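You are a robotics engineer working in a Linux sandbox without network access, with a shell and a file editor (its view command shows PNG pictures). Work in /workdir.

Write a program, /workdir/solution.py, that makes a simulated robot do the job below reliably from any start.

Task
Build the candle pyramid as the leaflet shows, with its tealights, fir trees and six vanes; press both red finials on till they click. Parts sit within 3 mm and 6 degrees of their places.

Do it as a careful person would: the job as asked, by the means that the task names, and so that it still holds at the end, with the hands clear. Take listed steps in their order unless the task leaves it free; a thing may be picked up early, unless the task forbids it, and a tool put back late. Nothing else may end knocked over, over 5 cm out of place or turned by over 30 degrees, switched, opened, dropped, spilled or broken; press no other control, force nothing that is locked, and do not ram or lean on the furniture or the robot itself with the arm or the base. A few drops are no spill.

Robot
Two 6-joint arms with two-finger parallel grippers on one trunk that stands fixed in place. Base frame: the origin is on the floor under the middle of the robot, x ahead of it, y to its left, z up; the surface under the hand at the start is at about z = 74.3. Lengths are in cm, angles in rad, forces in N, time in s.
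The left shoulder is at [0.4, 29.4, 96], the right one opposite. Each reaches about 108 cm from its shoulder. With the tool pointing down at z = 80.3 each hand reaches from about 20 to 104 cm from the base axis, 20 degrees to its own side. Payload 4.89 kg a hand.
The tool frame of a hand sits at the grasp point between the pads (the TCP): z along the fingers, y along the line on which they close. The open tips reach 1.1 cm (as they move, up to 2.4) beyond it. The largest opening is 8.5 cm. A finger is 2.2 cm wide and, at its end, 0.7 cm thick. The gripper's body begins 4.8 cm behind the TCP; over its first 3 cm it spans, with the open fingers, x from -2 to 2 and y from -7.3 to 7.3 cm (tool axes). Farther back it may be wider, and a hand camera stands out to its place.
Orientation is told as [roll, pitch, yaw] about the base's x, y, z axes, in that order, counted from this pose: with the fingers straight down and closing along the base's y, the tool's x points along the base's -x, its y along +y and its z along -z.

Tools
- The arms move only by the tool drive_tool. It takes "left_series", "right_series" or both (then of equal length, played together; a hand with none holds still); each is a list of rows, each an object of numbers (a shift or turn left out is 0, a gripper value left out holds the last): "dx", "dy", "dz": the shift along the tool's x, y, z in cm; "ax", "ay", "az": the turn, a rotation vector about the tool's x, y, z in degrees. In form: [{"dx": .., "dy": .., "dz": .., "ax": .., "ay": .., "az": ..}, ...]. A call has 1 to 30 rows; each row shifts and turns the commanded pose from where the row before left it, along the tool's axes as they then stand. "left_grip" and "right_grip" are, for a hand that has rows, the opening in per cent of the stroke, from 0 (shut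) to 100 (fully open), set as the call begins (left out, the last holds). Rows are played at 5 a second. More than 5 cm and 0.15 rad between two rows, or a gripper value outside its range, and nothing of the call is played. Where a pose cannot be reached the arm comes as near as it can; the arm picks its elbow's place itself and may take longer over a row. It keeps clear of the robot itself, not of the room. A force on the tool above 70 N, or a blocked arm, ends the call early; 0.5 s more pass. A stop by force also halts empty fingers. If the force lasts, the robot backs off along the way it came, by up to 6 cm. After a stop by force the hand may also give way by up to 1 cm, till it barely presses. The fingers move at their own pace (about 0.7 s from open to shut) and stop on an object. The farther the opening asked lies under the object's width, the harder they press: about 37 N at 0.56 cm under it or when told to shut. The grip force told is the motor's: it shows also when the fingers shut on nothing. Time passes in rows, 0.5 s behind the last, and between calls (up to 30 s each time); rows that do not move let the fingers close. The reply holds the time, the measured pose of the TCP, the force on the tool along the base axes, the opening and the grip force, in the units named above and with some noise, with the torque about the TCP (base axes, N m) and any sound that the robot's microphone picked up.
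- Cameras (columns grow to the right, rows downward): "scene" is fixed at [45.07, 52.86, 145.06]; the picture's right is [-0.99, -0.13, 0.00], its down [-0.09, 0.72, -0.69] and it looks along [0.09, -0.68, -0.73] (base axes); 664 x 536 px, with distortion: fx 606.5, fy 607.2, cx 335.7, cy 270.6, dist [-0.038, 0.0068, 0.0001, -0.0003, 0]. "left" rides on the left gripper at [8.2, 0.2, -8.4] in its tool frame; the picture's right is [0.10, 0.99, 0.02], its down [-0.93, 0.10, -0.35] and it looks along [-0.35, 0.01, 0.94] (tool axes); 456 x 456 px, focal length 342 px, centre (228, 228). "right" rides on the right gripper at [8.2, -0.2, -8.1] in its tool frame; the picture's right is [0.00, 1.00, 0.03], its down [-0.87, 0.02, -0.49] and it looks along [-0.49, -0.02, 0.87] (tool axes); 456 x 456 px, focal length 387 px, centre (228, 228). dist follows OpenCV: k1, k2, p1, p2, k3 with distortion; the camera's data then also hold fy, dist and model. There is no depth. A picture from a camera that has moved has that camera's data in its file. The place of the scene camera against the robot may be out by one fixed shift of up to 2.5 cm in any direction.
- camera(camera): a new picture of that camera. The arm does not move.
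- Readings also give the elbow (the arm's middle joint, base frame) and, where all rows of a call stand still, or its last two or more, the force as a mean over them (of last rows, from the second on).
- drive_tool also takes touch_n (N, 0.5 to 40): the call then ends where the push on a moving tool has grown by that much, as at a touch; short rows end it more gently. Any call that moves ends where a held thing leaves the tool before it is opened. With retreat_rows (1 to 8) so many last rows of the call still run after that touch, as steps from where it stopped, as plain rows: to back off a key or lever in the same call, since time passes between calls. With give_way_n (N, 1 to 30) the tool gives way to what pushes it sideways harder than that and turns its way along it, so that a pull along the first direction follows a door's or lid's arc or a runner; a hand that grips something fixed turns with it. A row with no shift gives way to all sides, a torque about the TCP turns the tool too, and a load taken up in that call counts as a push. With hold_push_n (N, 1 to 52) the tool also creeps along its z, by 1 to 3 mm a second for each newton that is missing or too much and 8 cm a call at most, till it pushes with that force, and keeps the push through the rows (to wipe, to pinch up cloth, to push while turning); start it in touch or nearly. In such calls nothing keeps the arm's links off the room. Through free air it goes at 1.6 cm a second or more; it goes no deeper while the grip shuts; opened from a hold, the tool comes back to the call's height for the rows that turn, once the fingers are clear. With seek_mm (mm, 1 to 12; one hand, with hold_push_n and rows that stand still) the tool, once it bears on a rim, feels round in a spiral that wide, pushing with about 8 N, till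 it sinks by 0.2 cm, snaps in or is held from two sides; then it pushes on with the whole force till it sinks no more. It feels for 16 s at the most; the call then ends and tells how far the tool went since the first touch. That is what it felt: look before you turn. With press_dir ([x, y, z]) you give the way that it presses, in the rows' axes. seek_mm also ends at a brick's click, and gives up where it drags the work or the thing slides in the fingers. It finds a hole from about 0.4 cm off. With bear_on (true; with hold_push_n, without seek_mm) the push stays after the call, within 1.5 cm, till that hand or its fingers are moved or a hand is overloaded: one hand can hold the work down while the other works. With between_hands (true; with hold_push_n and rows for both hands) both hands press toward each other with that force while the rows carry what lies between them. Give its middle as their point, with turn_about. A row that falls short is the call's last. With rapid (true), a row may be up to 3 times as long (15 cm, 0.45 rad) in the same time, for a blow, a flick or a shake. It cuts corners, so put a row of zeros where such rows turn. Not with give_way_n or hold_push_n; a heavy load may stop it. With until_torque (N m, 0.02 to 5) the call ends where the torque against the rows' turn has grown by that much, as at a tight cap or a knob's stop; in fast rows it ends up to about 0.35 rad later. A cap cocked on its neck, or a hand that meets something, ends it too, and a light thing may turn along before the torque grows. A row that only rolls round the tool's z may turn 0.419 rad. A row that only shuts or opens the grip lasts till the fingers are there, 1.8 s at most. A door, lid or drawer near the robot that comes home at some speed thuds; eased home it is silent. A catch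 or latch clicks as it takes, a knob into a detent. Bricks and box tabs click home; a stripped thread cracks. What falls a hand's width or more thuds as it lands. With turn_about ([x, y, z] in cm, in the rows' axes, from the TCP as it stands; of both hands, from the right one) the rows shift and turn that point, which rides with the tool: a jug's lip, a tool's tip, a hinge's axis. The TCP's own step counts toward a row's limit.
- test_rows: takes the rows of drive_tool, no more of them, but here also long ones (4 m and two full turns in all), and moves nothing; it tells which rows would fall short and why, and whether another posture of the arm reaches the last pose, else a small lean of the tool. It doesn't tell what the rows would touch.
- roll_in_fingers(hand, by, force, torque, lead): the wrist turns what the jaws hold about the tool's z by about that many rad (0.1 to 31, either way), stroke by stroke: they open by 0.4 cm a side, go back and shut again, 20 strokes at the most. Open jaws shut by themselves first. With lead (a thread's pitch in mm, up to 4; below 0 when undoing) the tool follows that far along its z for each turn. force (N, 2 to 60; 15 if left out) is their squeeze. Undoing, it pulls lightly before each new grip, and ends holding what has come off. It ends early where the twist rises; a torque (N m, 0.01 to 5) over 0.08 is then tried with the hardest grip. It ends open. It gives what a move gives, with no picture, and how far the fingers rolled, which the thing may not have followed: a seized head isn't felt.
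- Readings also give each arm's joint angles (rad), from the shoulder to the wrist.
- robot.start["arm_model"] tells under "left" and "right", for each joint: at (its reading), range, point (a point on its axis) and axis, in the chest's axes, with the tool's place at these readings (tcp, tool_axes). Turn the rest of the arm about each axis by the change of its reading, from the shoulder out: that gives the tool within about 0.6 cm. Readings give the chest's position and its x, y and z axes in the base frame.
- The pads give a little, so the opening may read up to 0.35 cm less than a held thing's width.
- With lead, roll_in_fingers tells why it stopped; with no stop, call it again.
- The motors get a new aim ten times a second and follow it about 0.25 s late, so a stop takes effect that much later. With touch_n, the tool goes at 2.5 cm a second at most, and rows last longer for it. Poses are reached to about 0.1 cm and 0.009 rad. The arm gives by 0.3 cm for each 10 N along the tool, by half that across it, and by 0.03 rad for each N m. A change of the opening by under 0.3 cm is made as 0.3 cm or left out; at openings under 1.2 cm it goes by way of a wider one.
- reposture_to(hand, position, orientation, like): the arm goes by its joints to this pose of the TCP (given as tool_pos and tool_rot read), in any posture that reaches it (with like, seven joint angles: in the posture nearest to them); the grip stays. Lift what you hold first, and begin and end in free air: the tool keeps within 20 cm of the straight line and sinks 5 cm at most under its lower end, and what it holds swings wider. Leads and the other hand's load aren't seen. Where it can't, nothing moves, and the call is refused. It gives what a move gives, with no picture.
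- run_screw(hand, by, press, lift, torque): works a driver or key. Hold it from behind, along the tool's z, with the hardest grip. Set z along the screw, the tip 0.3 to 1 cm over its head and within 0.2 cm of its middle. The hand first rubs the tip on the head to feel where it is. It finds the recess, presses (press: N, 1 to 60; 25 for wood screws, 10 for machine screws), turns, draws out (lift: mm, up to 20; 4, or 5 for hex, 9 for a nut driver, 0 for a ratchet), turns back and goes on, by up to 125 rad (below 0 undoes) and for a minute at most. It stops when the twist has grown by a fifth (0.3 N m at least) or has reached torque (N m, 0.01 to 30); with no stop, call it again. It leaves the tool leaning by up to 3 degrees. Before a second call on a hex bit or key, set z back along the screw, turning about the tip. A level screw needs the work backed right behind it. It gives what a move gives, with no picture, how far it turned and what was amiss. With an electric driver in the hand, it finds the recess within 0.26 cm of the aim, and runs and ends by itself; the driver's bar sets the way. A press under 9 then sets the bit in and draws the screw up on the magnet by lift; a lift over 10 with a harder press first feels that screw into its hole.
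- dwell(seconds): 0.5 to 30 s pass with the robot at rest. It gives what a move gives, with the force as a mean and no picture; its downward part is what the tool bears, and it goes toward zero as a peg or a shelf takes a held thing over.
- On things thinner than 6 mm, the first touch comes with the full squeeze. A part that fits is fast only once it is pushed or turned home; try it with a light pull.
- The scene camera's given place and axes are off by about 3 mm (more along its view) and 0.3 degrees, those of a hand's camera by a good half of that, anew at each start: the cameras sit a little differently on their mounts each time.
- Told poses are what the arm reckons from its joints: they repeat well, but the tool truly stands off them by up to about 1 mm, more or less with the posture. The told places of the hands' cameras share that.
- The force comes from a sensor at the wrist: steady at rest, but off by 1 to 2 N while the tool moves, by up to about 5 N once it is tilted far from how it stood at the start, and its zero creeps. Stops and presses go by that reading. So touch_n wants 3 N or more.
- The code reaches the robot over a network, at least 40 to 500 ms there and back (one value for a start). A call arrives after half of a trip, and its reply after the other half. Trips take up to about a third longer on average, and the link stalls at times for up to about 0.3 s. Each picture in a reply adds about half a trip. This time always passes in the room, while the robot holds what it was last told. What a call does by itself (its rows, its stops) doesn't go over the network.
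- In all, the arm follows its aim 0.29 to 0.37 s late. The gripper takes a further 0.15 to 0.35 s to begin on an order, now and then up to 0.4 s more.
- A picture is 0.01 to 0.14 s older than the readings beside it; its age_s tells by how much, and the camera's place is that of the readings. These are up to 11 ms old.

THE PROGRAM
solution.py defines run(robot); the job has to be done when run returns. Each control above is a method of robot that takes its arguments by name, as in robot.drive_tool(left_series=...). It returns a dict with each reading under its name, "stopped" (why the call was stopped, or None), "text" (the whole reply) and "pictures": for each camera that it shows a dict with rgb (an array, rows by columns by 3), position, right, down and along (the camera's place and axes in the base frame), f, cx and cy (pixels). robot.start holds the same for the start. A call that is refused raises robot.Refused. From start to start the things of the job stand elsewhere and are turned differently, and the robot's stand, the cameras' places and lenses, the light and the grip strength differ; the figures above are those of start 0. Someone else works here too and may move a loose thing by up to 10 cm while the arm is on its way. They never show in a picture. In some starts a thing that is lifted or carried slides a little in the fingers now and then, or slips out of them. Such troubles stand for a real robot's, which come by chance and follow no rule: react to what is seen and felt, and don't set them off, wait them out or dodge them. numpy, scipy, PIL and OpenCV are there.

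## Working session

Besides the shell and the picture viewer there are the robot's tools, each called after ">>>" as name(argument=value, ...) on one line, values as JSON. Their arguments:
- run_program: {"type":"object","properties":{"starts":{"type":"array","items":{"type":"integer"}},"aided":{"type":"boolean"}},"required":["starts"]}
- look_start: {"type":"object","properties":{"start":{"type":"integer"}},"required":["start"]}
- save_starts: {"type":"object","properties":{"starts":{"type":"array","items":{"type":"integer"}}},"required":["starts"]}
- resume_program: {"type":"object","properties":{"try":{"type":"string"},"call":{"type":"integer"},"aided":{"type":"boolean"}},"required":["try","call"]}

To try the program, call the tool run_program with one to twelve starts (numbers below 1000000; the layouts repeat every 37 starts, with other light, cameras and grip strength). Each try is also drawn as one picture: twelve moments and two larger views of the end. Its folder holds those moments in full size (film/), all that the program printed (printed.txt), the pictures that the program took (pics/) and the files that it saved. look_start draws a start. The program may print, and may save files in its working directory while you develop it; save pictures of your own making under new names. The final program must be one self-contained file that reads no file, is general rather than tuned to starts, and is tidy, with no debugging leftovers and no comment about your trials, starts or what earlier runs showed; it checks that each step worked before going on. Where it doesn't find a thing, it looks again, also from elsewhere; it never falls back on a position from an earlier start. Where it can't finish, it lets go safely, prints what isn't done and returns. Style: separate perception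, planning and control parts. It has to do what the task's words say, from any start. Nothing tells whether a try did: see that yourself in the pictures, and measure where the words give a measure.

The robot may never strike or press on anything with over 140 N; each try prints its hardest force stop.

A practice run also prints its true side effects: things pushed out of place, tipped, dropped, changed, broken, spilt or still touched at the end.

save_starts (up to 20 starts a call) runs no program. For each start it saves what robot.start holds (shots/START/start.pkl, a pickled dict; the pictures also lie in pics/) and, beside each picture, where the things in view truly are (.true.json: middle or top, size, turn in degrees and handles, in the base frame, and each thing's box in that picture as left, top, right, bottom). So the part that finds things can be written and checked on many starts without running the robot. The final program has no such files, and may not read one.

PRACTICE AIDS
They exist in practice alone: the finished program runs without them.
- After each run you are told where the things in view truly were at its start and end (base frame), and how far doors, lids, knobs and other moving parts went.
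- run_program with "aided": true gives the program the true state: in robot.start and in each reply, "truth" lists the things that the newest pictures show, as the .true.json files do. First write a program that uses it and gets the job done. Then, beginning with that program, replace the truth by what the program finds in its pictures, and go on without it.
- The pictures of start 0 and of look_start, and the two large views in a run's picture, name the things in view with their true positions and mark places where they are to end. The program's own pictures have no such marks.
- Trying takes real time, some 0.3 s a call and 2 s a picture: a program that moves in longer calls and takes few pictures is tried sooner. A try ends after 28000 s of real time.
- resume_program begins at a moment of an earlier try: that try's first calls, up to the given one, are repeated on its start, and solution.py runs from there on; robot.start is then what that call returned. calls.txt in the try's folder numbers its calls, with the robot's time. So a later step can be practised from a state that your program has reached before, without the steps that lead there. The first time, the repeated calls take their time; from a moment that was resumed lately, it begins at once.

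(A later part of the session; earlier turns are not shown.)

```bash
cd /workdir && cat src/00_head.py src/10_geometry.py src/20_models.py
```

```text
"""Builds the candle pyramid: tealights, turntable, trees, posts, crossbar, finials, hub, vanes.

Sections: geometry, part models, perception, planning, control, and the job itself.
Lengths are in cm, angles in rad, poses are 4 x 4 matrices in the robot's base frame.
"""
import itertools
from dataclasses import dataclass, field
from functools import cached_property, lru_cache

import cv2
import numpy as np
from scipy import ndimage
from scipy.spatial.transform import Rotation


# ============================================================================ geometry

DEG = np.pi / 180
EX, EY, EZ = np.eye(3)


def unit(v):
    v = np.asarray(v, float)
    return v / np.maximum(norm(v), 1e-12)[..., None]


def norm(v):
    return np.sqrt(dot(v, v))


def dot(a, b):
    return np.einsum("...i,...i->...", a, b)


def cross(a, b):
    a, b = np.asarray(a), np.asarray(b)
    return a[..., [1, 2, 0]] * b[..., [2, 0, 1]] - a[..., [2, 0, 1]] * b[..., [1, 2, 0]]


def wrap(angle):
    return (angle + np.pi) % (2 * np.pi) - np.pi


def angle_between(a, b):
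    return np.arccos(np.clip(dot(unit(a), unit(b)), -1, 1))


def heading(angle):
    return np.stack([np.cos(angle), np.sin(angle), 0 * angle], -1)


def shift(*xyz):
    pose = np.eye(4)
    pose[:3, 3] = xyz if len(xyz) == 3 else xyz[0]
    return pose


def turn(vector):
    pose = np.eye(4)
    pose[:3, :3] = cv2.Rodrigues(np.asarray(vector, float))[0]
    return pose


def turn_vector(pose):
    return Rotation.from_matrix(pose[..., :3, :3]).as_rotvec()


def turn_onto(a, b):
    """The smallest rotation that takes direction a to direction b."""
    axis = cross(a, b)
    if norm(axis) < 1e-9:
        axis = cross(a, EX if abs(a[0]) < 0.9 else EY)
    return turn(unit(axis) * angle_between(a, b))


def about(point, rotation):
    return shift(point) @ rotation @ shift(-np.asarray(point))


def frame(origin, y, z):
    """The pose with the given z axis whose y axis is nearest to the given one."""
    z = unit(z)
    x = unit(cross(y, z))
    pose = shift(origin)
    pose[:3, :3] = np.array([x, cross(z, x), z]).T
    return pose


def inverse(pose):
    out = np.eye(4)
    out[:3, :3] = pose[:3, :3].T
    out[:3, 3] = -out[:3, :3] @ pose[:3, 3]
    return out


def apply(pose, points):
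    return np.asarray(points, float) @ pose[:3, :3].T + pose[:3, 3]


def local(pose, points):
    return (np.asarray(points, float) - pose[:3, 3]) @ pose[:3, :3]


def yaw_of(pose):
    return np.arctan2(pose[1, 0], pose[0, 0])


def tilt_of(pose):
    return angle_between(pose[:3, 2], EZ)


def upright(position, yaw=0.0):
    return shift(position) @ turn(EZ * yaw)


def along(a, b, spacing):
    """Evenly spread points between a and b, and the step from one to the next."""
    count = max(1, int(round(norm(b - a) / spacing + 0.013)))
    step = (b - a) / count
    return a + (np.arange(count)[:, None] + 0.5) * step, step


def round_angles(radius, spacing):
    count = max(12, int(2 * np.pi * radius / spacing))
    return (np.arange(count) + 0.5) * 2 * np.pi / count


def rectangle(half_x, half_y):
    return np.array([(half_x, -half_y), (half_x, half_y), (-half_x, half_y), (-half_x, -half_y)])


def mirrored(quarter):
    """A polygon from its corners in the first quadrant, listed anticlockwise."""
    q = np.array(quarter, float)
    return np.vstack([q, q[::-1] * [-1, 1], -q, q[::-1] * [1, -1]])


def edge_rows(points, steps, first, second, paint):
    """Samples of an edge: place, step along it, the normals of its two faces, paint."""
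    columns = np.broadcast_arrays(points, steps, first, second)
    return np.hstack(list(columns) + [np.full((len(points), 1), paint)])


class Lathe:
    """A solid of revolution. Its profile lists (radius, height) from the bottom up."""

    def __init__(self, profile, paint, at=(0.0, 0.0), solid=True):
        self.profile = np.array(profile, float)
        self.paint, self.solid = paint, solid
        self.origin = np.array([*at, 0.0])
        self.run = np.diff(self.profile, axis=0)
        self.normals = unit(self.run)[:, ::-1] * [1, -1]
        rising = self.run[:, 1] > 1e-6
        self.low, self.high = self.profile[:-1][rising], self.profile[1:][rising]
        self.slope = self.run[rising, 0] / self.run[rising, 1]

    def edges(self, spacing):
        rows = []
        for (r, z), before, after in zip(self.profile[1:-1], self.normals, self.normals[1:]):
            angles = round_angles(r, spacing)
            out = heading(angles)
            steps = heading(angles + np.pi / 2) * 2 * np.pi * r / len(angles)
            rows.append(edge_rows(self.origin + r * out + z * EZ, steps,
                                  before[0] * out + before[1] * EZ,
                                  after[0] * out + after[1] * EZ, self.paint))
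        return rows

    def flanks(self, spacing):
        """Samples of the profile: radius, height, step, normal, axis, paint."""
        rows = []
        for a, b, normal in zip(self.profile, self.profile[1:], self.normals):
            if self.solid and normal[0] > 0.1:
                points, step = along(a, b, spacing)
                rows += [[*p, *step, *normal, *self.origin[:2], self.paint] for p in points]
        return rows

    def skin(self, spacing):
        rows = []
        for a, b, normal in zip(self.profile, self.profile[1:], self.normals):
            for k, (r, z) in enumerate(along(a, b, spacing)[0]):
                count = max(4, int(2 * np.pi * r / spacing))
                out = heading((np.arange(count) + 0.5 * k) * 2 * np.pi / count)
                rows.append(np.c_[self.origin + r * out + z * EZ, normal[0] * out + normal[1] * EZ,
                                  np.full(count, self.paint)])
        return rows

    def blocks(self, points, eye, grow):
        """Which of the points the solid, grown by so much, hides from the eye."""
        p, d = (points - self.origin)[:, None], (eye - points)[:, None]
        dz = np.where(abs(d[..., 2]) < 1e-9, 1e-9, d[..., 2])
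        ends = np.array([self.low[:, 1] - grow - p[..., 2], self.high[:, 1] + grow - p[..., 2]]) / dz
        t0, t1 = np.maximum(ends.min(0), 0), np.minimum(ends.max(0), 1)
        r0 = self.low[:, 0] + grow + self.slope * (p[..., 2] - self.low[:, 1])
        dr = self.slope * dz
        a = dot(d[..., :2], d[..., :2]) - dr * dr
        b = dot(p[..., :2], d[..., :2]) - r0 * dr
        c = dot(p[..., :2], p[..., :2]) - r0 * r0
        t = np.array([t0, t1, np.clip(-b / np.maximum(a, 1e-9), t0, t1)])
        return ((t0 < t1) & (((a * t + 2 * b) * t + c).min(0) < 0)).any(1)

    def distance(self, points):
        p = points - self.origin
        r, z = norm(p[:, :2])[:, None], p[:, 2:]
        dr, dz = r - self.profile[:-1, 0], z - self.profile[:-1, 1]
        t = np.clip((dr * self.run[:, 0] + dz * self.run[:, 1]) / dot(self.run, self.run), 0, 1)
        gap = np.sqrt(((dr - t * self.run[:, 0]) ** 2 + (dz - t * self.run[:, 1]) ** 2).min(1))
        inside = ((z >= self.low[:, 1]) & (z <= self.high[:, 1])
                  & (r < self.low[:, 0] + self.slope * (z - self.low[:, 1]))).any(1)
        return np.where(inside, -gap, gap)


class Prism:
    """A convex polygon (anticlockwise) drawn out from height z0 to z1 in its own pose."""

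    solid = True

    def __init__(self, polygon, z0, z1, paint, pose=np.eye(4)):
        self.paint = paint
        flat = np.c_[polygon, np.zeros(len(polygon))]
        self.up = pose[:3, 2]
        self.bottom, self.top = apply(pose, flat + z0 * EZ), apply(pose, flat + z1 * EZ)
        self.sides = unit(cross(np.roll(self.top, -1, 0) - self.top, self.up))
        self.planes = np.vstack([self.sides, self.up, -self.up])
        self.offsets = dot(self.planes, np.vstack([self.top, self.top[0], self.bottom[0]]))

    def edges(self, spacing):
        rows = []
        for i, side in enumerate(self.sides):
            j = (i + 1) % len(self.sides)
            for a, b, other in ((self.top[i], self.top[j], self.up),
                                (self.bottom[i], self.bottom[j], -self.up),
                                (self.bottom[i], self.top[i], self.sides[i - 1])):
                rows.append(edge_rows(*along(a, b, spacing), side, other, self.paint))
        return rows

    def flanks(self, spacing):
        return []

    def skin(self, spacing):
        middle = self.top.mean(0)
        reach = int(norm(self.top - middle).max() / spacing) + 1
        grid = (np.mgrid[-reach:reach, -reach:reach].reshape(2, -1).T + 0.5) * spacing
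        face = middle + grid @ np.array([self.sides[0], cross(self.up, self.sides[0])])
        face = face[(face @ self.sides.T - self.offsets[:-2]).max(1) < -0.1]
        faces = [(face, self.up), (face + self.bottom[0] - self.top[0], -self.up)]
        for i, side in enumerate(self.sides):
            row = along(self.bottom[i], self.bottom[(i + 1) % len(self.sides)], spacing)[0]
            lifts = along(np.zeros(3), self.top[0] - self.bottom[0], spacing)[0]
            faces.append(((row[:, None] + lifts).reshape(-1, 3), side))
        return [np.c_[p, np.tile([*n, self.paint], (len(p), 1))] for p, n in faces]

    def blocks(self, points, eye, grow):
        height = points @ self.planes.T - self.offsets - grow
        rate = (eye - points) @ self.planes.T
        rate = np.where(abs(rate) < 1e-9, 1e-9, rate)
        t = -height / rate
        return (np.maximum(np.where(rate < 0, t, 0).max(1), 0)
                < np.minimum(np.where(rate > 0, t, 1).min(1), 1))

    def distance(self, points):
        height = points @ self.planes.T - self.offsets
        side, end = height[:, :-2].max(1), height[:, -2:].max(1)
        return np.where((side > 0) & (end > 0), np.hypot(side, end), np.maximum(side, end))


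def round_hole(centre, radius, facing=1.0):
    """The rim of a round hole in a face that looks up (facing 1) or down (-1)."""
    angles = round_angles(radius, 0.12)
    return edge_rows(centre + radius * heading(angles),
                     heading(angles + np.pi / 2) * 2 * np.pi * radius / len(angles),
                     facing * EZ, -heading(angles), HOLE)


def slot(pose, half_x, half_y):
    """The rim of a rectangular hole in the face z = 0 of a pose."""
    corners = apply(pose, np.c_[rectangle(half_x, half_y), np.zeros(4)])
    return np.vstack([edge_rows(*along(a, b, 0.15), pose[:3, 2], unit(cross(pose[:3, 2], b - a)), HOLE)
                      for a, b in zip(corners, np.roll(corners, -1, 0))])


@dataclass
class Outline:
    """Edge samples that an eye sees; rim marks those on a silhouette."""
    points: np.ndarray
    steps: np.ndarray
    outward: np.ndarray
    paint: np.ndarray
    rim: np.ndarray

    def __getitem__(self, keep):
        return Outline(*(column[keep] for column in vars(self).values()))


class Shape:
    """A rigid thing made of solids, with the rims of its holes."""

    def __init__(self, solids, holes=(), spacing=0.2):
        self.pieces, self.holes, self.spacing = solids, list(holes), spacing
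        self.solids = [s for s in solids if s.solid]

    @cached_property
    def edges(self):
        return np.vstack([e for s in self.pieces for e in s.edges(self.spacing)] + self.holes)

    @cached_property
    def flanks(self):
        return np.array([f for s in self.pieces for f in s.flanks(self.spacing)]).reshape(-1, 9)

    @cached_property
    def skin(self):
        """Samples of the outer surface: place, normal, paint."""
        rows = np.vstack([r for s in self.solids for r in s.skin(2.5 * self.spacing)])
        return rows[self.distance(rows[:, :3] + 0.02 * rows[:, 3:6]) > 0]

    @cached_property
    def bounds(self):
        points = np.vstack([self.edges[:, :3], self.skin[:, :3]])
        return points.min(0), points.max(0)

    @cached_property
    def middle(self):
        return np.mean(self.bounds, 0)

    @cached_property
    def radius(self):
        return norm(self.skin[:, :3] - self.middle).max() + self.spacing

    def distance(self, points):
        return np.min([s.distance(points) for s in self.solids], 0)

    def blocks(self, points, eye, grow=-0.015):
        hidden = np.zeros(len(points), bool)
        for solid in self.solids:
            hidden |= solid.blocks(points, eye, grow)
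        return hidden

    def outline(self, eye):
        e = self.edges
        to_eye = unit(eye - e[:, :3])
        facing = np.sort([dot(to_eye, e[:, 6:9]), dot(to_eye, e[:, 9:12])], 0)
        rim = (facing[1] > 0) & (facing[0] <= 0)
        keep = rim | (facing[0] > 0.2) & (dot(e[:, 6:9], e[:, 9:12]) < 0.5)
        keep |= (e[:, 12] == HOLE) & (facing[1] > 0)
        e = e[keep]
        sharp = (e[:, :3], e[:, 3:6], e[:, 6:9] + e[:, 9:12], e[:, 12].astype(int), rim[keep])
        seen = Outline(*map(np.concatenate, zip(sharp, *self.limbs(eye))))
        return seen[~self.blocks(seen.points, eye)]

    def limbs(self, eye):
        """Where the round surfaces turn away from the eye, on either side."""
        f = self.flanks
        off = eye[:2] - f[:, 6:8]
        cosine = (f[:, 0] - f[:, 5] * (eye[2] - f[:, 1]) / f[:, 4]) / np.maximum(norm(off), 1e-9)
        keep = abs(cosine) < 0.98
        f, off = f[keep], off[keep]
        for sign in (1, -1):
            out = heading(np.arctan2(off[:, 1], off[:, 0]) + sign * np.arccos(cosine[keep]))
            points, steps, normals = (f[:, [k]] * out + f[:, [k + 1]] * EZ for k in (0, 2, 4))
            points[:, :2] += f[:, 6:8]
            yield points, steps, normals, f[:, 8].astype(int), np.ones(len(f), bool)


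# ============================================================================ part models
# Every part has its z axis upward as it stands in the pyramid. The whole kit shares one
# scale, which is measured on the base plate.

WOOD, BROWN, RED, GREEN, BRASS, STEEL, HOLE, FELT, BLACK = range(9)

POST_X = 9.625
RING_CENTRES = [(a * 5.985, b * 4.925) for b in (1, -1) for a in (-1, 1)]
BEARING_TOP = 0.27
DISC_FOOT, DISC_TOP, SPINDLE_TOP = 1.6, 2.57, 20.19
TREE_HOLES = [2.72 * heading((120 * k - 90) * DEG) + DISC_TOP * EZ for k in range(3)]
TREE_PEG = 0.85
POST_PEG, POST_SHOULDER, POST_TOP = 1.3, 13.32, 15.52
BAR_HEIGHT = 1.16
HUB_DISC = 1.31
SLOTS = [turn(EZ * 60 * k * DEG) @ shift(2.618, 0, HUB_DISC) for k in range(6)]
TENON, BLOCK_TOP = 1.27, 1.66
BLADE = shift(0, 0, 0.943) @ turn(EX * 27.7 * DEG)
FINIAL_TOP = 3.05
MAT_Z, TABLE_Z = -1.9, -2.8


def base_shape():
    plate = [Prism(mirrored([(11.778, 5.99), (9.863, 7.906)]), -1.41, 0, BROWN),
             Prism(mirrored([(12.13, 6.17), (10.04, 8.26)]), MAT_Z, -1.41, BROWN),
             Lathe([(1.03, 0), (1.03, BEARING_TOP), (0, BEARING_TOP)], BRASS)]
    rings = [Lathe([(2.263, 0), (2.263, 0.51), (1.96, 0.51), (1.96, 0)], BRASS, centre, solid=False)
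             for centre in RING_CENTRES]
    return Shape(plate + rings, [round_hole(side * POST_X * EX, 0.53) for side in (1, -1)], 0.4)


def tealight_shape():
    return Shape([Lathe([(0, 0), (1.85, 0), (1.85, 1.45)], STEEL),
                  Lathe([(1.78, 1.45), (1.78, 1.55), (0, 1.55)], RED)])


def turntable_shape():
    return Shape([Lathe([(0, 0), (0.2, 0), (0.285, 0.12), (0.285, DISC_FOOT)], STEEL),
                  Lathe([(0, DISC_FOOT), (4.16, DISC_FOOT), (4.16, DISC_TOP), (0.666, DISC_TOP),
                         (0.666, 9.35), (0.45, 9.55), (0, 9.55)], WOOD),
                  Lathe([(0.285, 9.55), (0.285, 19.98), (0.12, SPINDLE_TOP), (0, SPINDLE_TOP)], STEEL)],
                 [round_hole(hole, 0.33) for hole in TREE_HOLES])


def tree_shape():
    return Shape([Lathe([(0, 0), (0.21, 0), (0.283, 0.07), (0.283, TREE_PEG)], WOOD),
                  Lathe([(0, TREE_PEG), (0.665, TREE_PEG), (0.665, 1.62)], BROWN),
                  Lathe([(0, 1.62), (1.147, 1.62), (1.147, 2.5), (0.61, 3.36), (0.968, 3.36), (0.968, 3.62),
                         (0.45, 4.57), (0.69, 4.57), (0.69, 4.85), (0, 6.24)], GREEN)], spacing=0.15)


def post_shape():
    return Shape([Lathe([(0, 0), (0.4, 0), (0.48, 0.08), (0.48, POST_PEG), (0.958, POST_PEG), (0.958, 2.68),
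                         (0.7, 2.96), (0.9, 3.51), (0.67, 4.01), (0.862, 4.71), (0.862, 10.2), (0.68, 10.9),
                         (0.9, 11.4), (0.68, 11.87), (0.958, 12.12), (0.958, POST_SHOULDER),
                         (0.383, POST_SHOULDER), (0.383, 15.42), (0.28, POST_TOP), (0, POST_TOP)], WOOD)])


def crossbar_shape():
    corner = [10.28, 0.54] + 0.695 * heading(np.array([0, 30, 60, 90]) * DEG)[:, :2]
    holes = [round_hole(np.array([x, 0, z]), 0.44, facing)
             for x in (-POST_X, 0, POST_X) for z, facing in ((BAR_HEIGHT, 1), (0, -1))]
    return Shape([Prism(mirrored(corner), 0, BAR_HEIGHT, BROWN)], holes, 0.3)


def finial_shape():
    return Shape([Lathe([(0, 0), (0.94, 0), (0.94, 1.18), (0.6, 1.45), (0.85, 1.77), (0.87, 2.05),
                         (0.58, 2.41), (0, FINIAL_TOP)], RED)], [round_hole(np.zeros(3), 0.42, -1)], 0.15)


def hub_shape():
    underside = shift(0, 0, -HUB_DISC) @ turn(EX * np.pi)
    holes = [slot(pose @ face, 0.523, 0.296) for pose in SLOTS for face in (np.eye(4), underside)]
    return Shape([Lathe([(0, 0), (3.555, 0), (3.555, HUB_DISC), (0.844, HUB_DISC), (0.844, 3.54),
                         (0.51, 3.96), (0, 3.96)], BROWN)], holes + [round_hole(np.zeros(3), 0.38, -1)])


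def vane_shape():
    half = np.array([(7.298, 0.327), (7.1, 0.9), (6.621, 1.667), (6.36, 1.923), (5.95, 2.02), (0.45, 0.69)])
    return Shape([Prism(rectangle(0.733, 0.548), 0, BLOCK_TOP, RED),
                  Prism(rectangle(0.458, 0.222), -TENON, 0, WOOD),
                  Prism(np.vstack([half, half[::-1] * [1, -1]]), -0.12, 0.12, WOOD, BLADE)], spacing=0.15)


BASE = base_shape()
SHAPES = {"tealight": tealight_shape(), "turntable": turntable_shape(), "tree": tree_shape(),
          "post": post_shape(), "crossbar": crossbar_shape(), "finial": finial_shape(),
          "hub": hub_shape(), "vane": vane_shape()}
COUNTS = {"tealight": 4, "turntable": 1, "tree": 3, "post": 2, "crossbar": 1, "finial": 2, "hub": 1, "vane": 6}


def box(x0, x1, y0, y1, z0, z1, paint=WOOD):
    return Prism(np.array([(x1, y0), (x1, y1), (x0, y1), (x0, y0)], float), z0, z1, paint)


def board_shapes():
    """The kit's board with its holders, in the frame of the base plate that is fixed to it."""
    holders = [(x, y, 1.1, 0.9, 1.35) for x in (16.85, 28.7) for y in (-3.95, -11.7, -19.3)]
    holders += [(x, -7.5, 0.95, 0.95, 0.95) for x in (-17.8, -23.7, -29.6)]
    holders += [(x, 3.5, 1.15, 1.15, 1.4) for x in (-29.5, -35.3)] + [(-20.8, 4.0, 1.4, 1.4, 1.7)]
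    holders += [(x, -20.1, 0.5, 2.0, 0.8) for x in (-5.9, 5.9)]
    return ([Shape([box(-39.6, 39.6, -24.2, 10.5, TABLE_Z, MAT_Z, FELT)], spacing=2.0)]
            + [Shape([box(x - a, x + a, y - b, y + b, MAT_Z, MAT_Z + h)]) for x, y, a, b, h in holders])


def keep_out_shapes():
    """Room left for the table, the leaflet's stand, the tray and the cloth, in the same frame."""
    leaflet = Prism(np.array([(22, TABLE_Z), (60, TABLE_Z), (60, 30), (33, 30)], float), -30, 30, WOOD,
                    frame(np.zeros(3), EZ, EX))
    return [Shape([solid], spacing=5.0) for solid in (
        box(-70, 70, -29.5, 60, TABLE_Z - 4, TABLE_Z), leaflet, box(32, 62, 17, 50, TABLE_Z, 0),
        box(43, 62, 0, 15, TABLE_Z, 1.5))]


def tip_reach(opening):
    """How far the finger tips stand beyond the TCP; the linkage swings them out as they close."""
    return np.sqrt(5.715 ** 2 - (opening / 2 - 0.57) ** 2) - 3.28


@lru_cache(maxsize=None)
def finger_shape(opening):
    tip, gap = tip_reach(opening), opening / 2
    solids = []
    for half_x, y0, y1, z0, z1 in ((1.1, gap, gap + 0.7, tip - 3.75, tip),
                                   (0.8, gap + 0.7, gap + 1.4, tip - 4.5, tip - 0.6),
                                   (1.9, gap, gap + 3.3, tip - 7.5, tip - 4.0),
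                                   (2.0, 0, 7.2, -10, -4.8), (4.0, 0, 4.2, -28, -8)):
        solids += [box(-half_x, half_x, y0, y1, z0, z1, BLACK), box(-half_x, half_x, -y1, -y0, z0, z1, BLACK)]
    return Shape(solids, spacing=2.0)


@lru_cache(maxsize=None)
def hand_spheres(opening):
    """Spheres (x, y, z, radius) that fill the gripper and its camera, in the tool frame."""
    tip, gap = tip_reach(opening), opening / 2
    finger = [(x, gap + 0.35, tip - back, 0.35)
              for x in (-0.75, -0.25, 0.25, 0.75) for back in (0.35, 0.95, 1.7, 2.5, 3.4)]
    finger += [(0, gap + 0.75, tip - back, 0.72) for back in (1.25, 2.3, 3.4)]
    finger += [(x, gap + 0.8, tip - 4.7, 0.8) for x in (-1.1, 1.1)]
    knuckle, elbow = np.array([gap + 2.2, tip - 5.3]), np.array([5.3 + 0.23 * gap, -6.6 - 0.5 * gap])
    finger += [(x, *(knuckle + k * (elbow - knuckle)), 1.1) for x in (-0.6, 0.6) for k in (0, 0.35, 0.7, 1)]
    finger += [(0, 1.2, -6.7, 2.0), (0, 2.5, -8.5, 2.1)]
    body = [(0, 0, z, 4.2) for z in (-12, -15, -18, -21, -24, -27)]
    body += [(-5, 0, -9.4, 1.9), (-5, 0, -11.5, 1.9), (8.2, 0, -9.9, 2.3), (5.6, 0, -11.2, 1.5)]
    return np.vstack([finger, np.array(finger) * [1, -1, 1, 1], body])
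```

```bash
cd /workdir && cat src/30_fit.py src/50_kinematics.py src/55_routes.py src/70_control.py
```

```text
# ============================================================================ perception


class View:
    """One picture with its camera's pose and the state of the hands when it was taken."""

    def __init__(self, picture, pose, camera, tools=None, fingers=()):
        self.rgb, self.pose, self.camera = picture["rgb"], pose, camera
        self.focal = np.array([picture["f"], picture.get("fy", picture["f"])], float)
        self.centre = np.array([picture["cx"], picture["cy"]], float) - 0.5
        self.distortion = np.array(picture.get("dist", np.zeros(5)), float)
        self.tools, self.fingers = tools, fingers
        self.size = np.array(self.rgb.shape[1::-1])

    @property
    def eye(self):
        return self.pose[:3, 3]

    def bulge(self, flat):
        r2 = np.minimum(dot(flat, flat), 1.5)[..., None]
        return 1 + r2 * (self.distortion[0] + r2 * self.distortion[1])

    def project(self, points, pose=None):
        p = local(self.pose if pose is None else pose, points)
        flat = p[..., :2] / np.maximum(p[..., 2:], 0.5)
        if self.distortion[0]:
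            flat = flat * self.bulge(flat)
        return np.where(p[..., 2:] > 0.5, flat * self.focal + self.centre, -1e3)

    def shows(self, pixels, border=2):
        return ((pixels > border) & (pixels < self.size - 1 - border)).all(-1)

    def ray(self, pixels):
        seen = (np.asarray(pixels, float) - self.centre) / self.focal
        flat = seen / self.bulge(seen / self.bulge(seen))
        return unit(flat @ self.pose[:3, :2].T + self.pose[:3, 2])

    def at_height(self, pixels, z):
        ray = self.ray(pixels)
        return self.eye + ray * ((z - self.eye[2]) / np.minimum(ray[..., 2:], -1e-3))

    @cached_property
    def channels(self):
        """Brightness and two colour differences, lightly smoothed."""
        mix = np.array([[0.33, 0.33, 0.33], [1.0, -1.0, 0.0], [0.45, 0.45, -0.9]], np.float32)
        return cv2.GaussianBlur(cv2.transform(self.rgb.astype(np.float32), mix), (0, 0), 0.6)

    paints = None


def told_pose(picture):
    pose = shift(picture["position"])
    axes = np.array([picture["right"], picture["down"], picture["along"]], float).T
    pose[:3, :3] = Rotation.from_matrix(axes).as_matrix()
    return pose


def sample(image, pixels):
    flat = np.asarray(pixels, np.float32).reshape(-1, 2)
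    padded = np.zeros((len(flat) // 256 + 1, 256, 2), np.float32)
    padded.reshape(-1, 2)[:len(flat)] = flat
    values = cv2.remap(image, padded, None, cv2.INTER_LINEAR, borderMode=cv2.BORDER_REPLICATE)
    return values.reshape(-1, *image.shape[2:])[:len(flat)].reshape(pixels.shape[:-1] + image.shape[2:])


@dataclass(eq=False)
class Body:
    """A shape at a pose. While a hand holds it, the pose is given in that hand's tool frame."""
    shape: Shape
    pose: np.ndarray
    scale: float = 1.0
    holder: str = None

    def parent(self, view):
        return view.tools[self.holder] if self.holder else np.eye(4)

    def point(self, *xyz):
        return apply(self.pose, self.scale * np.array(xyz if len(xyz) == 3 else xyz[0], float))

    @property
    def middle(self):
        return self.point(self.shape.middle)

    def at(self, pose):
        return Body(self.shape, pose, self.scale, self.holder)

    def hides(self, points, view, grow=0.08):
        pose = self.parent(view) @ self.pose
        points, eye = local(pose, points) / self.scale, local(pose, view.eye) / self.scale
        near = norm(cross(unit(points - eye), self.shape.middle - eye)) < self.shape.radius + grow
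        if near.any():
            near[near] = self.shape.blocks(points[near], eye, grow)
        return near

    def distance(self, points):
        return self.scale * self.shape.distance(local(self.pose, points) / self.scale)


def visible_outline(body, view, others):
    pose = body.parent(view) @ body.pose
    outline = body.shape.outline(local(pose, view.eye) / body.scale)
    points = apply(pose, body.scale * outline.points)
    keep = view.shows(view.project(points), 4)
    for other in others:
        if other is not body and keep.any():
            keep[keep] = ~other.hides(points[keep], view)
    for finger in view.fingers:
        if keep.any():
            keep[keep] = ~finger.hides(points[keep], view, 0.12)
    return outline[keep]


class EdgeMatch:
    """For each sample of an outline, the likeliest picture edge across it within reach."""

    def __init__(self, body, outline, view, camera, reach):
        pose = body.parent(view) @ body.pose
        self.outline = outline
        self.points = apply(pose, body.scale * outline.points)
        self.pixels = view.project(self.points, camera)
        steps, outward = (v @ pose[:3, :3].T for v in (outline.steps, outline.outward))
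        run = 10 * (view.project(self.points + 0.1 * steps, camera) - self.pixels)
        tangent = unit(run)
        normal = tangent[:, ::-1] * [1, -1]
        away = view.project(self.points + 0.05 * outward, camera) - self.pixels
        self.normal = normal * np.where(dot(normal, away) < 0, -1, 1)[:, None]
        self.share = np.minimum(norm(run) / 4, 1)
        seen = local(camera, self.points)
        slant = -dot(self.normal, seen[:, :2] / seen[:, 2:])
        self.gradient = np.c_[self.normal, slant] @ camera[:3, :3].T * view.focal[0] / seen[:, 2:]
        self.offset, self.strength = self.search(view, tangent, reach)

    def search(self, view, tangent, reach):
        step = 0.5 if reach < 3 else 1.0
        offsets = np.arange(-np.ceil(2 * reach) - 2, np.ceil(2 * reach) + 2.1, step)
        line = self.pixels[:, None] + offsets[:, None] * self.normal[:, None]
        profile = sum(sample(view.channels, line + k * tangent[:, None]) for k in (-1.3, 0, 1.3)) / 3
        strength = norm(profile[:, 2:] - profile[:, :-2]) / (2 * step)
        strength /= 0.03 * (profile[..., 0].mean(1, keepdims=True) + 50)
        before, peak, after = strength[:, :-2], strength[:, 1:-1], strength[:, 2:]
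        merit = np.where((peak >= before) & (peak > after), peak ** 2 / (peak ** 2 + peak + 1), 0)
        if view.paints is not None:
            merit = merit * self.paint_factor(view, line[:, 2:-2])
        rows = np.arange(len(line))
        best = (merit * np.exp(-0.5 * (offsets[2:-2] / reach) ** 2)).argmax(1)
        a, b, c = before[rows, best], peak[rows, best], after[rows, best]
        fraction = np.clip(0.5 * (a - c) / np.minimum(a - 2 * b + c, -1e-6), -0.5, 0.5)
        return offsets[2:-2][best] + step * fraction, merit[rows, best]

    def weights(self, reach):
        return self.share * self.strength / (1 + (self.offset / (0.6 * reach)) ** 2)

    def jacobian(self, pivot, axes):
        """How the samples move across their edges with a shift and a turn about the pivot."""
        return np.c_[self.gradient @ axes, cross(self.points - pivot, self.gradient) @ axes]


# ============================================================================ planning

TOOL_DOWN = np.diag([-1.0, 1.0, -1.0])
SIDES = ("left", "right")


class Setback(Exception):
    """A step did not work out; the job looks again and tries anew."""


def other(side):
    return SIDES[side == "left"]


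def tool_pose(position, angles):
    pose = shift(position)
    pose[:3, :3] = Rotation.from_euler("xyz", angles).as_matrix() @ TOOL_DOWN
    return pose


def carried(poses, points):
    """Points of a tool frame (n x 3), for each of many poses."""
    return points @ poses[:, :3, :3].transpose(0, 2, 1) + poses[:, None, :3, 3]


class Kinematics:
    """Closed-form joint angles of one arm, elbow up. The right arm mirrors the left one."""

    def __init__(self, side, start):
        model = start["arm_model"][side]
        points, axes = np.array(model["point"]), np.array(model["axis"])
        self.mirror = np.array([1.0, 1.0 if side == "left" else -1.0, 1.0])
        self.root = np.array(start["chest position"]) + points[0]
        self.upper = norm(cross(points[3] - points[1], axes[1]))
        self.fore = norm(cross(points[4] - points[3], axes[1]))
        self.aside = abs(dot(points[5] - points[0], axes[1]))
        self.neck = abs(dot(points[6] - points[5], axes[5]))
        self.tool = abs(dot(model["tcp"] - points[5], axes[6]))

    def solve(self, poses):
        """Per pose: swing, pitch, roll and spin of the tool, shoulder and elbow angle."""
        poses = np.reshape(poses, (-1, 4, 4))
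        axes = poses[:, :3, :3] * self.mirror * self.mirror[:, None] @ TOOL_DOWN
        wrist = (poses[:, :3, 3] - self.root) * self.mirror + self.tool * axes[:, :, 2]
        spread = np.maximum(norm(wrist[:, :2]), self.aside + 0.1)
        swing = np.arctan2(wrist[:, 1], wrist[:, 0]) + np.arcsin(self.aside / spread)
        ahead, across = heading(swing), heading(swing + np.pi / 2)
        pitch = np.arctan2(dot(ahead, axes[:, :, 2]), axes[:, 2, 2])
        roll = -np.arcsin(np.clip(dot(across, axes[:, :, 2]), -1, 1))
        spin = np.arctan2(dot(across, axes[:, :, 0]), dot(across, axes[:, :, 1]))
        out, up = dot(wrist, ahead) - self.neck * np.cos(pitch), wrist[:, 2] + self.neck * np.sin(pitch)
        cosine = (out ** 2 + up ** 2 - self.upper ** 2 - self.fore ** 2) / (2 * self.upper * self.fore)
        elbow = np.arccos(np.clip(cosine, -1, 1))
        shoulder = np.arctan2(out, up) - np.arctan2(self.fore * np.sin(elbow),
                                                    self.upper + self.fore * np.cos(elbow))
        return np.stack([swing, pitch, roll, spin, shoulder, elbow], 1)

    def slack(self, poses):
        """How far each pose keeps from joint limits and singular postures; below 0 it is out."""
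        swing, pitch, roll, spin, shoulder, elbow = self.solve(poses).T
        wrist = shoulder + elbow - pitch
        return np.min([1.6 - abs(swing), 1.75 - abs(pitch), 1.3 - abs(roll), 2.98 - abs(spin),
                       shoulder + 0.9, 1.85 - shoulder, elbow - 0.2, 2.8 - elbow, wrist + 0.2, 4.5 - wrist], 0)

    def spheres(self, poses, opening):
        """Centres (poses x n x 3) and radii of spheres that fill the hand and the arm."""
        poses = np.reshape(poses, (-1, 4, 4))
        swing, pitch, _, _, shoulder, elbow = self.solve(poses).T[..., None]
        ahead, across = heading(swing[:, 0]), heading(swing[:, 0] + np.pi / 2)
        bend = self.upper * (np.sin(shoulder) * ahead + np.cos(shoulder) * EZ)
        fore = self.fore * (np.sin(shoulder + elbow) * ahead + np.cos(shoulder + elbow) * EZ)
        neck = np.cos(pitch) * ahead - np.sin(pitch) * EZ
        links = [(bend + fore - self.aside * across + k * neck, 5.0) for k in (-3, 3)]
        links += [(bend + fore + k * across, 5.0) for k in (-6, 2)]
        links += [(bend + k * fore - 0.7 * across, 5.0) for k in (0.85, 0.68, 0.51, 0.34, 0.17)]
        links += [(bend - 2 * across, 7.0)] + [(k * bend - 14.5 * across, 7.5) for k in (1, 0.75, 0.5, 0.25, 0)]
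        arm = np.stack([centre for centre, _ in links], 1) * self.mirror + self.root
        hand = hand_spheres(round(opening, 1))
        return np.hstack([carried(poses, hand[:, :3]), arm]), np.r_[hand[:, 3], [r for _, r in links]]

    def coordinates(self, pose):
        return np.r_[pose[:3, 3], self.solve(pose)[0, :4]]

    def poses(self, coordinates):
        swing = Rotation.from_euler("z", coordinates[:, 3:4])
        axes = (swing * Rotation.from_euler("YXZ", coordinates[:, 4:])).as_matrix() @ TOOL_DOWN
        poses = np.tile(np.eye(4), (len(coordinates), 1, 1))
        poses[:, :3, :3] = axes * self.mirror * self.mirror[:, None]
        poses[:, :3, 3] = coordinates[:, :3]
        return poses

    def travel(self, pose, goals):
        """Roughly the seconds that it takes from a pose to each goal."""
        goals = np.reshape(goals, (-1, 4, 4))
        swing, pitch, roll, spin = (self.solve(goals) - self.solve(pose)).T[:4]
        turning = np.sqrt((swing + spin) ** 2 + pitch ** 2 + roll ** 2)
        return np.maximum(turning / 0.7, norm(goals[:, :3, 3] - pose[:3, 3]) / 23)

    def route(self, waypoints):
        """Poses one row apart through the waypoints, with rounded corners and soft ends."""
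        knots = [self.coordinates(pose) for pose in waypoints]
        fine = np.vstack([np.linspace(a, b, 12) for a, b in zip(knots, knots[1:])])
        poses = self.poses(fine)
        turns = norm(turn_vector(poses[:-1, :3, :3].transpose(0, 2, 1) @ poses[1:, :3, :3]))
        clock = np.r_[0, np.cumsum(np.maximum(norm(np.diff(fine[:, :3], axis=0)) / 4.7, turns / 0.14) + 1e-9)]
        ticks = np.linspace(-1, clock[-1] + 1, int(np.ceil(clock[-1])) + 3)[1:, None] + np.linspace(-1, 1, 7)
        return self.poses(np.stack([np.interp(ticks, clock, column).mean(1) for column in fine.T], 1))


def clearances(bodies, centres, radii, beyond=3.0):
    """For each sphere its distance from the nearest body, capped at beyond."""
    points = centres.reshape(-1, 3)
    radii = np.broadcast_to(radii, centres.shape[:-1]).ravel()
    gaps = np.full(len(points), beyond)
    for body in bodies:
        low, high = body.shape.bounds
        inside = local(body.pose, points) / body.scale
        near = body.scale * np.maximum(low - inside, inside - high).max(1) - radii < gaps
        if near.any():
            gaps[near] = np.minimum(gaps[near], body.scale * body.shape.distance(inside[near]) - radii[near])
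    return gaps.reshape(centres.shape[:-1])


def sphere_gaps(centres, radii, others, other_radii):
    """For each sphere its distance from the nearest of some other spheres."""
    others = others.reshape(-1, len(other_radii), 3)
    other_radii, others = np.tile(other_radii, len(others)), others.reshape(-1, 3)
    squares = dot(centres, centres)[..., None] + dot(others, others) - 2 * centres @ others.T
    return (np.sqrt(np.maximum(squares, 0)) - other_radii).min(-1) - radii


class Hand:
    """What is known of one arm: its readings, its camera's mount and the part that it holds."""

    def __init__(self, side, start):
        self.side, self.kinematics, self.load = side, Kinematics(side, start), None
        self.read(start)
        self.told_mount = inverse(self.pose) @ told_pose(start["pictures"][side])
        self.correction = np.eye(4)
        self.rest = tool_pose(self.kinematics.root + [36, -4 * self.kinematics.mirror[1], 15], np.zeros(3))

    def read(self, reply):
        self.pose = tool_pose(reply[f"{self.side}_tool_pos"], reply[f"{self.side}_tool_rot"])
        self.opening = float(np.clip(reply[f"{self.side}_gripper_width"], 0, 8.5))
        self.force = np.array(reply[f"{self.side}_contact_force"], float)

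    @property
    def mount(self):
        return self.told_mount @ self.correction

    def fingers(self, pose=None, opening=None):
        return Body(finger_shape(round(self.opening if opening is None else opening, 1)),
                    self.pose if pose is None else pose)

    def spheres(self, poses=None, opening=None):
        """Spheres that fill the arm and what it holds."""
        poses = np.reshape(self.pose if poses is None else poses, (-1, 4, 4))
        centres, radii = self.kinematics.spheres(poses, self.opening if opening is None else opening)
        if self.load is None:
            return centres, radii
        skin = self.load.shape.skin[:, :3]
        points = self.load.point(skin[::len(skin) // 70 + 1])
        return np.hstack([centres, carried(poses, points)]), np.r_[radii, np.zeros(len(points))]


def cheapest(costs, acceptable, limit=400):
    """The index of the cheapest finite cost that passes the test, or None."""
    order = np.argsort(costs)[:limit]
    return next((k for k in order if np.isfinite(costs[k]) and acceptable(k)), None)


def detours(hand, goal):
    """Waypoint lists from the hand's pose to the goal, the lowest first."""
    start = hand.pose
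    yield [start, goal]

    def raised(pose, height, style):
        rise = max(height - pose[2, 3], 0)
        homeward = unit((hand.rest - pose)[:3, 3] * [1, 1, 0])
        return shift(rise * EZ + (0 * EZ, -7 * pose[:3, 2], (3 + 0.3 * rise) * homeward)[style]) @ pose

    heights = min(start[2, 3], goal[2, 3]) + np.array([4, 9, 15, 22, 30, 38])
    for via_rest in (False, True):
        for height in heights[heights < hand.rest[2, 3] + 16]:
            for first, last in ((0, 0), (1, 1), (0, 1), (1, 0), (2, 2), (0, 2), (2, 0)):
                middle = [shift(0, 0, height - hand.rest[2, 3]) @ hand.rest] if via_rest else []
                yield [start, raised(start, height, first), *middle, raised(goal, height, last), goal]


def free_routes(hand, goal, obstacles, crowd=None, opening=None):
    """Routes to the goal that keep clear of the obstacles and of the crowd (spheres)."""
    least_slack = min(hand.kinematics.slack(hand.pose)[0] - 0.02, 0)
    for waypoints in detours(hand, goal):
        poses = hand.kinematics.route(waypoints)
        if hand.kinematics.slack(poses).min() < least_slack:
            continue
        centres, radii = hand.spheres(np.vstack([hand.pose[None], poses]), opening)
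        between = np.arange(3 * len(poses) + 1)[:, None, None] / 3
        row = np.minimum(between.astype(int), len(poses) - 1)
        centres = centres[row.ravel()] + (between - row) * np.diff(centres, axis=0)[row.ravel()]
        gaps = clearances(obstacles, centres, radii)
        if crowd is not None:
            gaps = np.minimum(gaps, sphere_gaps(centres, radii, *crowd) - 1)
        from_ends = [gaps[k] - 0.15 + 0.15 * np.maximum(norm(centres - centres[k]) - 2, 0) for k in (0, -1)]
        if (gaps >= np.minimum(np.minimum(*from_ends), 1.8)).all():
            yield poses


def vantage(hand, target, distance, penalty, obstacles, crowd=None, sees=None):
    """A free tool pose that aims the hand's camera at the target.

    penalty(directions, angles) rates the directions from the target to the camera and the
    wrist's angles, in seconds; sees(eye) may reject a place whose view is blocked.
    """
    kinematics = hand.kinematics
    swing = kinematics.solve(tool_pose(target, np.zeros(3)))[0, 0]
    grid = np.array(list(itertools.product(range(-80, 41, 10), range(-45, 46, 15), range(-150, 151, 30),
                                           (1.0, 1.2, 1.5))))
    angles, stretch = grid[:, :3] * DEG, grid[:, 3]
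    poses = kinematics.poses(np.c_[np.zeros((len(grid), 3)), np.full(len(grid), swing), angles])
    cameras = poses @ hand.mount
    directions = -unit(cameras[:, :3, 2] - 0.12 * cameras[:, :3, 1])
    eyes = target + directions * distance * stretch[:, None]
    poses[:, :3, 3] = eyes - cameras[:, :3, 3]
    costs = penalty(directions, angles) + kinematics.travel(hand.pose, poses) + 8 * (stretch - 1)
    costs[kinematics.slack(poses) < 0.12] = np.inf

    def acceptable(k):
        centres, radii = hand.spheres(poses[k])
        return ((crowd is None or sphere_gaps(centres, radii, *crowd).min() > 4)
                and (sees is None or sees(eyes[k])) and clearances(obstacles, centres, radii).min() > 2.5)

    best = cheapest(costs, acceptable, 1200)
    return None if best is None else poses[best]


# ============================================================================ control


def rows_through(start, poses):
    rows = []
    for before, after in zip([start, *poses], poses):
        step = inverse(before) @ after
        values = [*step[:3, 3], *turn_vector(step) / DEG]
        rows.append({key: round(float(v), 4) for key, v in zip(("dx", "dy", "dz", "ax", "ay", "az"), values)})
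    return rows


def straight(start, goal, step):
    """Poses on the straight way to the goal, at most step apart."""
    rotation, run = turn_vector(goal @ inverse(start)), (goal - start)[:3, 3]
    count = int(np.ceil(max(norm(run) / step, norm(rotation) / 0.12, 1)))
    return [shift(run * k) @ about(start[:3, 3], turn(rotation * k)) @ start
            for k in np.arange(1, count + 1) / count]


class Rig:
    """Moves the arms and takes the pictures."""

    def __init__(self, robot, scene):
        self.robot, self.scene = robot, scene
        self.hands = {side: Hand(side, robot.start) for side in SIDES}
        self.reply = robot.start

    def partner(self, hand):
        return self.hands[other(hand.side)]

    def drive(self, hand, poses, opening=None, **options):
        """Plays the poses as rows; returns why the robot stopped early, or None."""
        rows = rows_through(hand.pose, poses)
        if opening is not None:
            options[f"{hand.side}_grip"] = float(np.clip(100 * opening / 8.5, 0, 100))
        for first in range(0, len(rows), 30):
            self.reply = self.robot.drive_tool(**{f"{hand.side}_series": rows[first:first + 30]}, **options)
            for each in self.hands.values():
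                each.read(self.reply)
            if self.reply["stopped"]:
                break
        return self.reply["stopped"]

    def go(self, hand, goal, opening=None):
        """Travels through free air to the goal; the other arm makes way if it has to."""
        partner, obstacles = self.partner(hand), self.scene.obstacles()
        widest = max(hand.opening, opening or 0)
        poses = next(free_routes(hand, goal, obstacles, partner.spheres(), widest), None)
        if poses is None:
            raise Setback(f"no free way for the {hand.side} arm")
        stopped = self.drive(hand, poses, opening)
        if stopped or norm((hand.pose - goal)[:3, 3]) > 1.5:
            raise Setback(f"the {hand.side} arm did not arrive: {stopped}")

    def view(self, camera, picture=None):
        picture = picture or self.robot.camera(camera=camera)["pictures"][camera]
        pose = told_pose(picture)
        if camera in self.hands:
            hand = self.hands[camera]
            hand.pose = pose @ inverse(hand.told_mount)
            pose = pose @ hand.correction
        return View(picture, pose, camera, {side: hand.pose for side, hand in self.hands.items()},
                    [hand.fingers() for hand in self.hands.values()])
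```

```bash
cd /workdir && cat dev/survey0.py dev/fake.py dev/mont.py
```

```text
import pickle,time
np.set_printoptions(suppress=True)
def find_base(views):
    g=np.stack(np.meshgrid(np.arange(25,110,.5),np.arange(-55,55,.5),[76.6],indexing='ij'),-1)[:,:,0]
    tot=0;cnt=0
    for v in views:
        f=v.rgb.astype(np.float32); w=np.tanh(6*np.log((f[...,0]+30)/(f[...,2]+30))); px=v.project(g); k=v.shows(px)
        tot=tot+sample(w,px)*k; cnt=cnt+k
    m=(tot/np.maximum(cnt,1)).astype(np.float32); best=(-9,)
    o=np.stack(np.mgrid[-36:37,-36:37],-1)*.5
    for yaw in np.arange(-130,-49,3)*DEG:
        x=o@heading(yaw)[:2]; y=o@heading(yaw+np.pi/2)[:2]
        ins=(abs(x)<11.5)&(abs(y)<7.7); out=(abs(x)<15)&(y<8.5)&(y>-11.5)&~((abs(x)<12.3)&(abs(y)<8.4))
        r=cv2.filter2D(m,-1,(ins/ins.sum()-out/out.sum()).astype(np.float32)); k=np.unravel_index(r.argmax(),r.shape)
        if r[k]>best[0]: best=(r[k],g[k],yaw)
    return upright(best[1],best[2])

class Sc:
    def obstacles(s): return s.b
def run(robot):
    S=robot.start; sc=Sc(); rig=Rig(robot,sc); log=[]; out=open('log.txt','w'); print('wall',int(time.time()%10000))
    def snap(s,tag):
        pic=robot.camera(camera=s)['pictures'][s]; v=rig.view(s,pic)
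        log.append((s,tag,pic,v.tools,{k:h.opening for k,h in rig.hands.items()}))
    base=find_base([View(p,told_pose(p),c) for c,p in S['pictures'].items()])
    sc.b=[Body(s,base) for s in keep_out_shapes()+[Shape([box(-48,-10,-28,16,-3,20)],spacing=5),Shape([box(-48,50,-28,16,-3,5)],spacing=5)]]
    for h in rig.hands.values(): rig.drive(h,straight(h.pose,shift(0,0,111-h.pose[2,3])@h.pose,3))
    rig.go(rig.hands['right'],rig.hands['right'].rest)
    for s,h in rig.hands.items():
        m=h.kinematics.mirror[1]
        for tag,(x,y),d,dr,spin in (('end0',(30,-7),46,(0,-.1,1),0),('end1',(30,-8),44,(-.6,-.5,1),0),('mid',(8,-12),42,(0,-.15,1),0),('cal0',(0,-3),38,(-.45,0,1),-90),('cal1',(0,0),25,(0,-1,1),0),('cal2',(0,-3),36,(.2,.1,1),90)):
            w=base[:3,:3]@unit(np.array(dr)*[-m,1,1])
            P=vantage(h,apply(base,[-m*x,y,0]),d,lambda D,A:20*angle_between(D,w)+(3 if spin else .5)*abs(A[:,2]+spin*DEG),sc.b,rig.partner(h).spheres())
            try: rig.go(h,P,2.0 if tag=='cal2' else 8.5)
            except Setback as e: print(tag,e); continue
            print(s,tag,rig.reply['time_s'],(h.kinematics.solve(P)/DEG).round(),file=out)
            snap(s,tag)
        rig.go(h,h.rest,8.5); snap(s,'rest')
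    snap('scene','rest')
    pickle.dump(dict(start=S,log=log,base=base),open('survey.pkl','wb'))
    h=rig.hands['left']; rng=np.random.default_rng(int(S['left_tool_pos'][0]*100))
    print(robot.test_rows(left_series=[dict(dx=1.)]),robot.test_rows(left_series=[dict(dx=-40.)]*3),robot.test_rows(left_series=[dict(dy=-4.)]*19),file=out)
    rig.go(h,tool_pose(base[:3,3]+[-3,0,28],[0,0,0]))
    T=[]
    def mv(g,step=.5,**k):
        rig.drive(h,straight(h.pose,g,step),**k); T.append(np.r_[(h.pose-g)[:3,3]*10,turn_vector(h.pose@inverse(g))/DEG,rig.reply['time_s']])
    g=h.pose.copy()
    for j in range(2):
        g=shift(0,0,-2)@g; mv(g)
        g=shift(*rng.normal(0,.08,2),0)@g
        for k in range(3): mv(g)
        for k in range(3): g=shift(0,0,-.4)@g; mv(g,.2,touch_n=4)
    print(np.round(T,2),file=out)
    for w in (3,2.5,0,2):
        rig.drive(h,[h.pose],w); print(w,h.opening,rig.reply['time_s'],file=out)
    out.close()
"""kinematic stand-in robot for dry runs"""
import pickle,numpy as np
class Fake:
    class Refused(Exception): pass
    def __init__(s,S,start):
        s.S=S; s.start=start; s.t=0; s.P={d:S.tool_pose(start[d+'_tool_pos'],start[d+'_tool_rot']) for d in S.SIDES}; s.w={d:8.5 for d in S.SIDES}
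        s.M={d:S.inverse(s.P[d])@S.told_pose(start['pictures'][d]) for d in S.SIDES}
    def drive_tool(s,**k):
        S=s.S; r={'stopped':None,'text':''}
        for d in S.SIDES:
            for row in k.get(d+'_series',[]):
                t=[row.get(a,0) for a in ('dx','dy','dz')]; a=np.radians([row.get(a,0) for a in ('ax','ay','az')])
                assert np.linalg.norm(t)<=5 and np.linalg.norm(a)<=.15,(t,a)
                s.P[d]=s.P[d]@S.shift(t)@S.turn(a); s.t+=.2
            if d+'_grip' in k: s.w[d]=k[d+'_grip']*.085
            r.update({d+'_tool_pos':s.P[d][:3,3],d+'_tool_rot':S.Rotation.from_matrix(s.P[d][:3,:3]@S.TOOL_DOWN).as_euler('xyz'),d+'_gripper_width':s.w[d],d+'_contact_force':[0,0,0]})
        s.t+=.7; r['time_s']=s.t; return r
    def test_rows(s,**k): return {'text':''}
    def camera(s,camera):
        p=dict(s.start['pictures'][camera])
        if camera in s.P: C=s.P[camera]@s.M[camera]; p.update(position=C[:3,3],right=C[:3,0],down=C[:3,1],along=C[:3,2])
        return {'pictures':{camera:p}}
import sys,cv2,numpy as np,pickle
def load(f):
    if f.endswith('.pkl'):
        d=pickle.load(open(f,'rb')); d=list(d['pictures'].values())[0] if 'pictures' in d else d
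        return d['rgb'][...,::-1].copy()
    return cv2.imread(f)
out,cols,sc=sys.argv[1],int(sys.argv[2]),float(sys.argv[3])
ims=[]
for f in sys.argv[4:]:
    im=load(f); im=cv2.resize(im,None,fx=sc,fy=sc,interpolation=cv2.INTER_CUBIC if sc>1 else cv2.INTER_AREA)
    cv2.putText(im,f.split('/')[-1][:-4],(3,14),0,.5,(0,255,255),1); ims.append(im)
h,w=ims[0].shape[:2]; ims=[cv2.resize(i,(w,h)) for i in ims]
while len(ims)%cols: ims.append(ims[0]*0)
cv2.imwrite(out,np.vstack([np.hstack(ims[k:k+cols]) for k in range(0,len(ims),cols)]))
```

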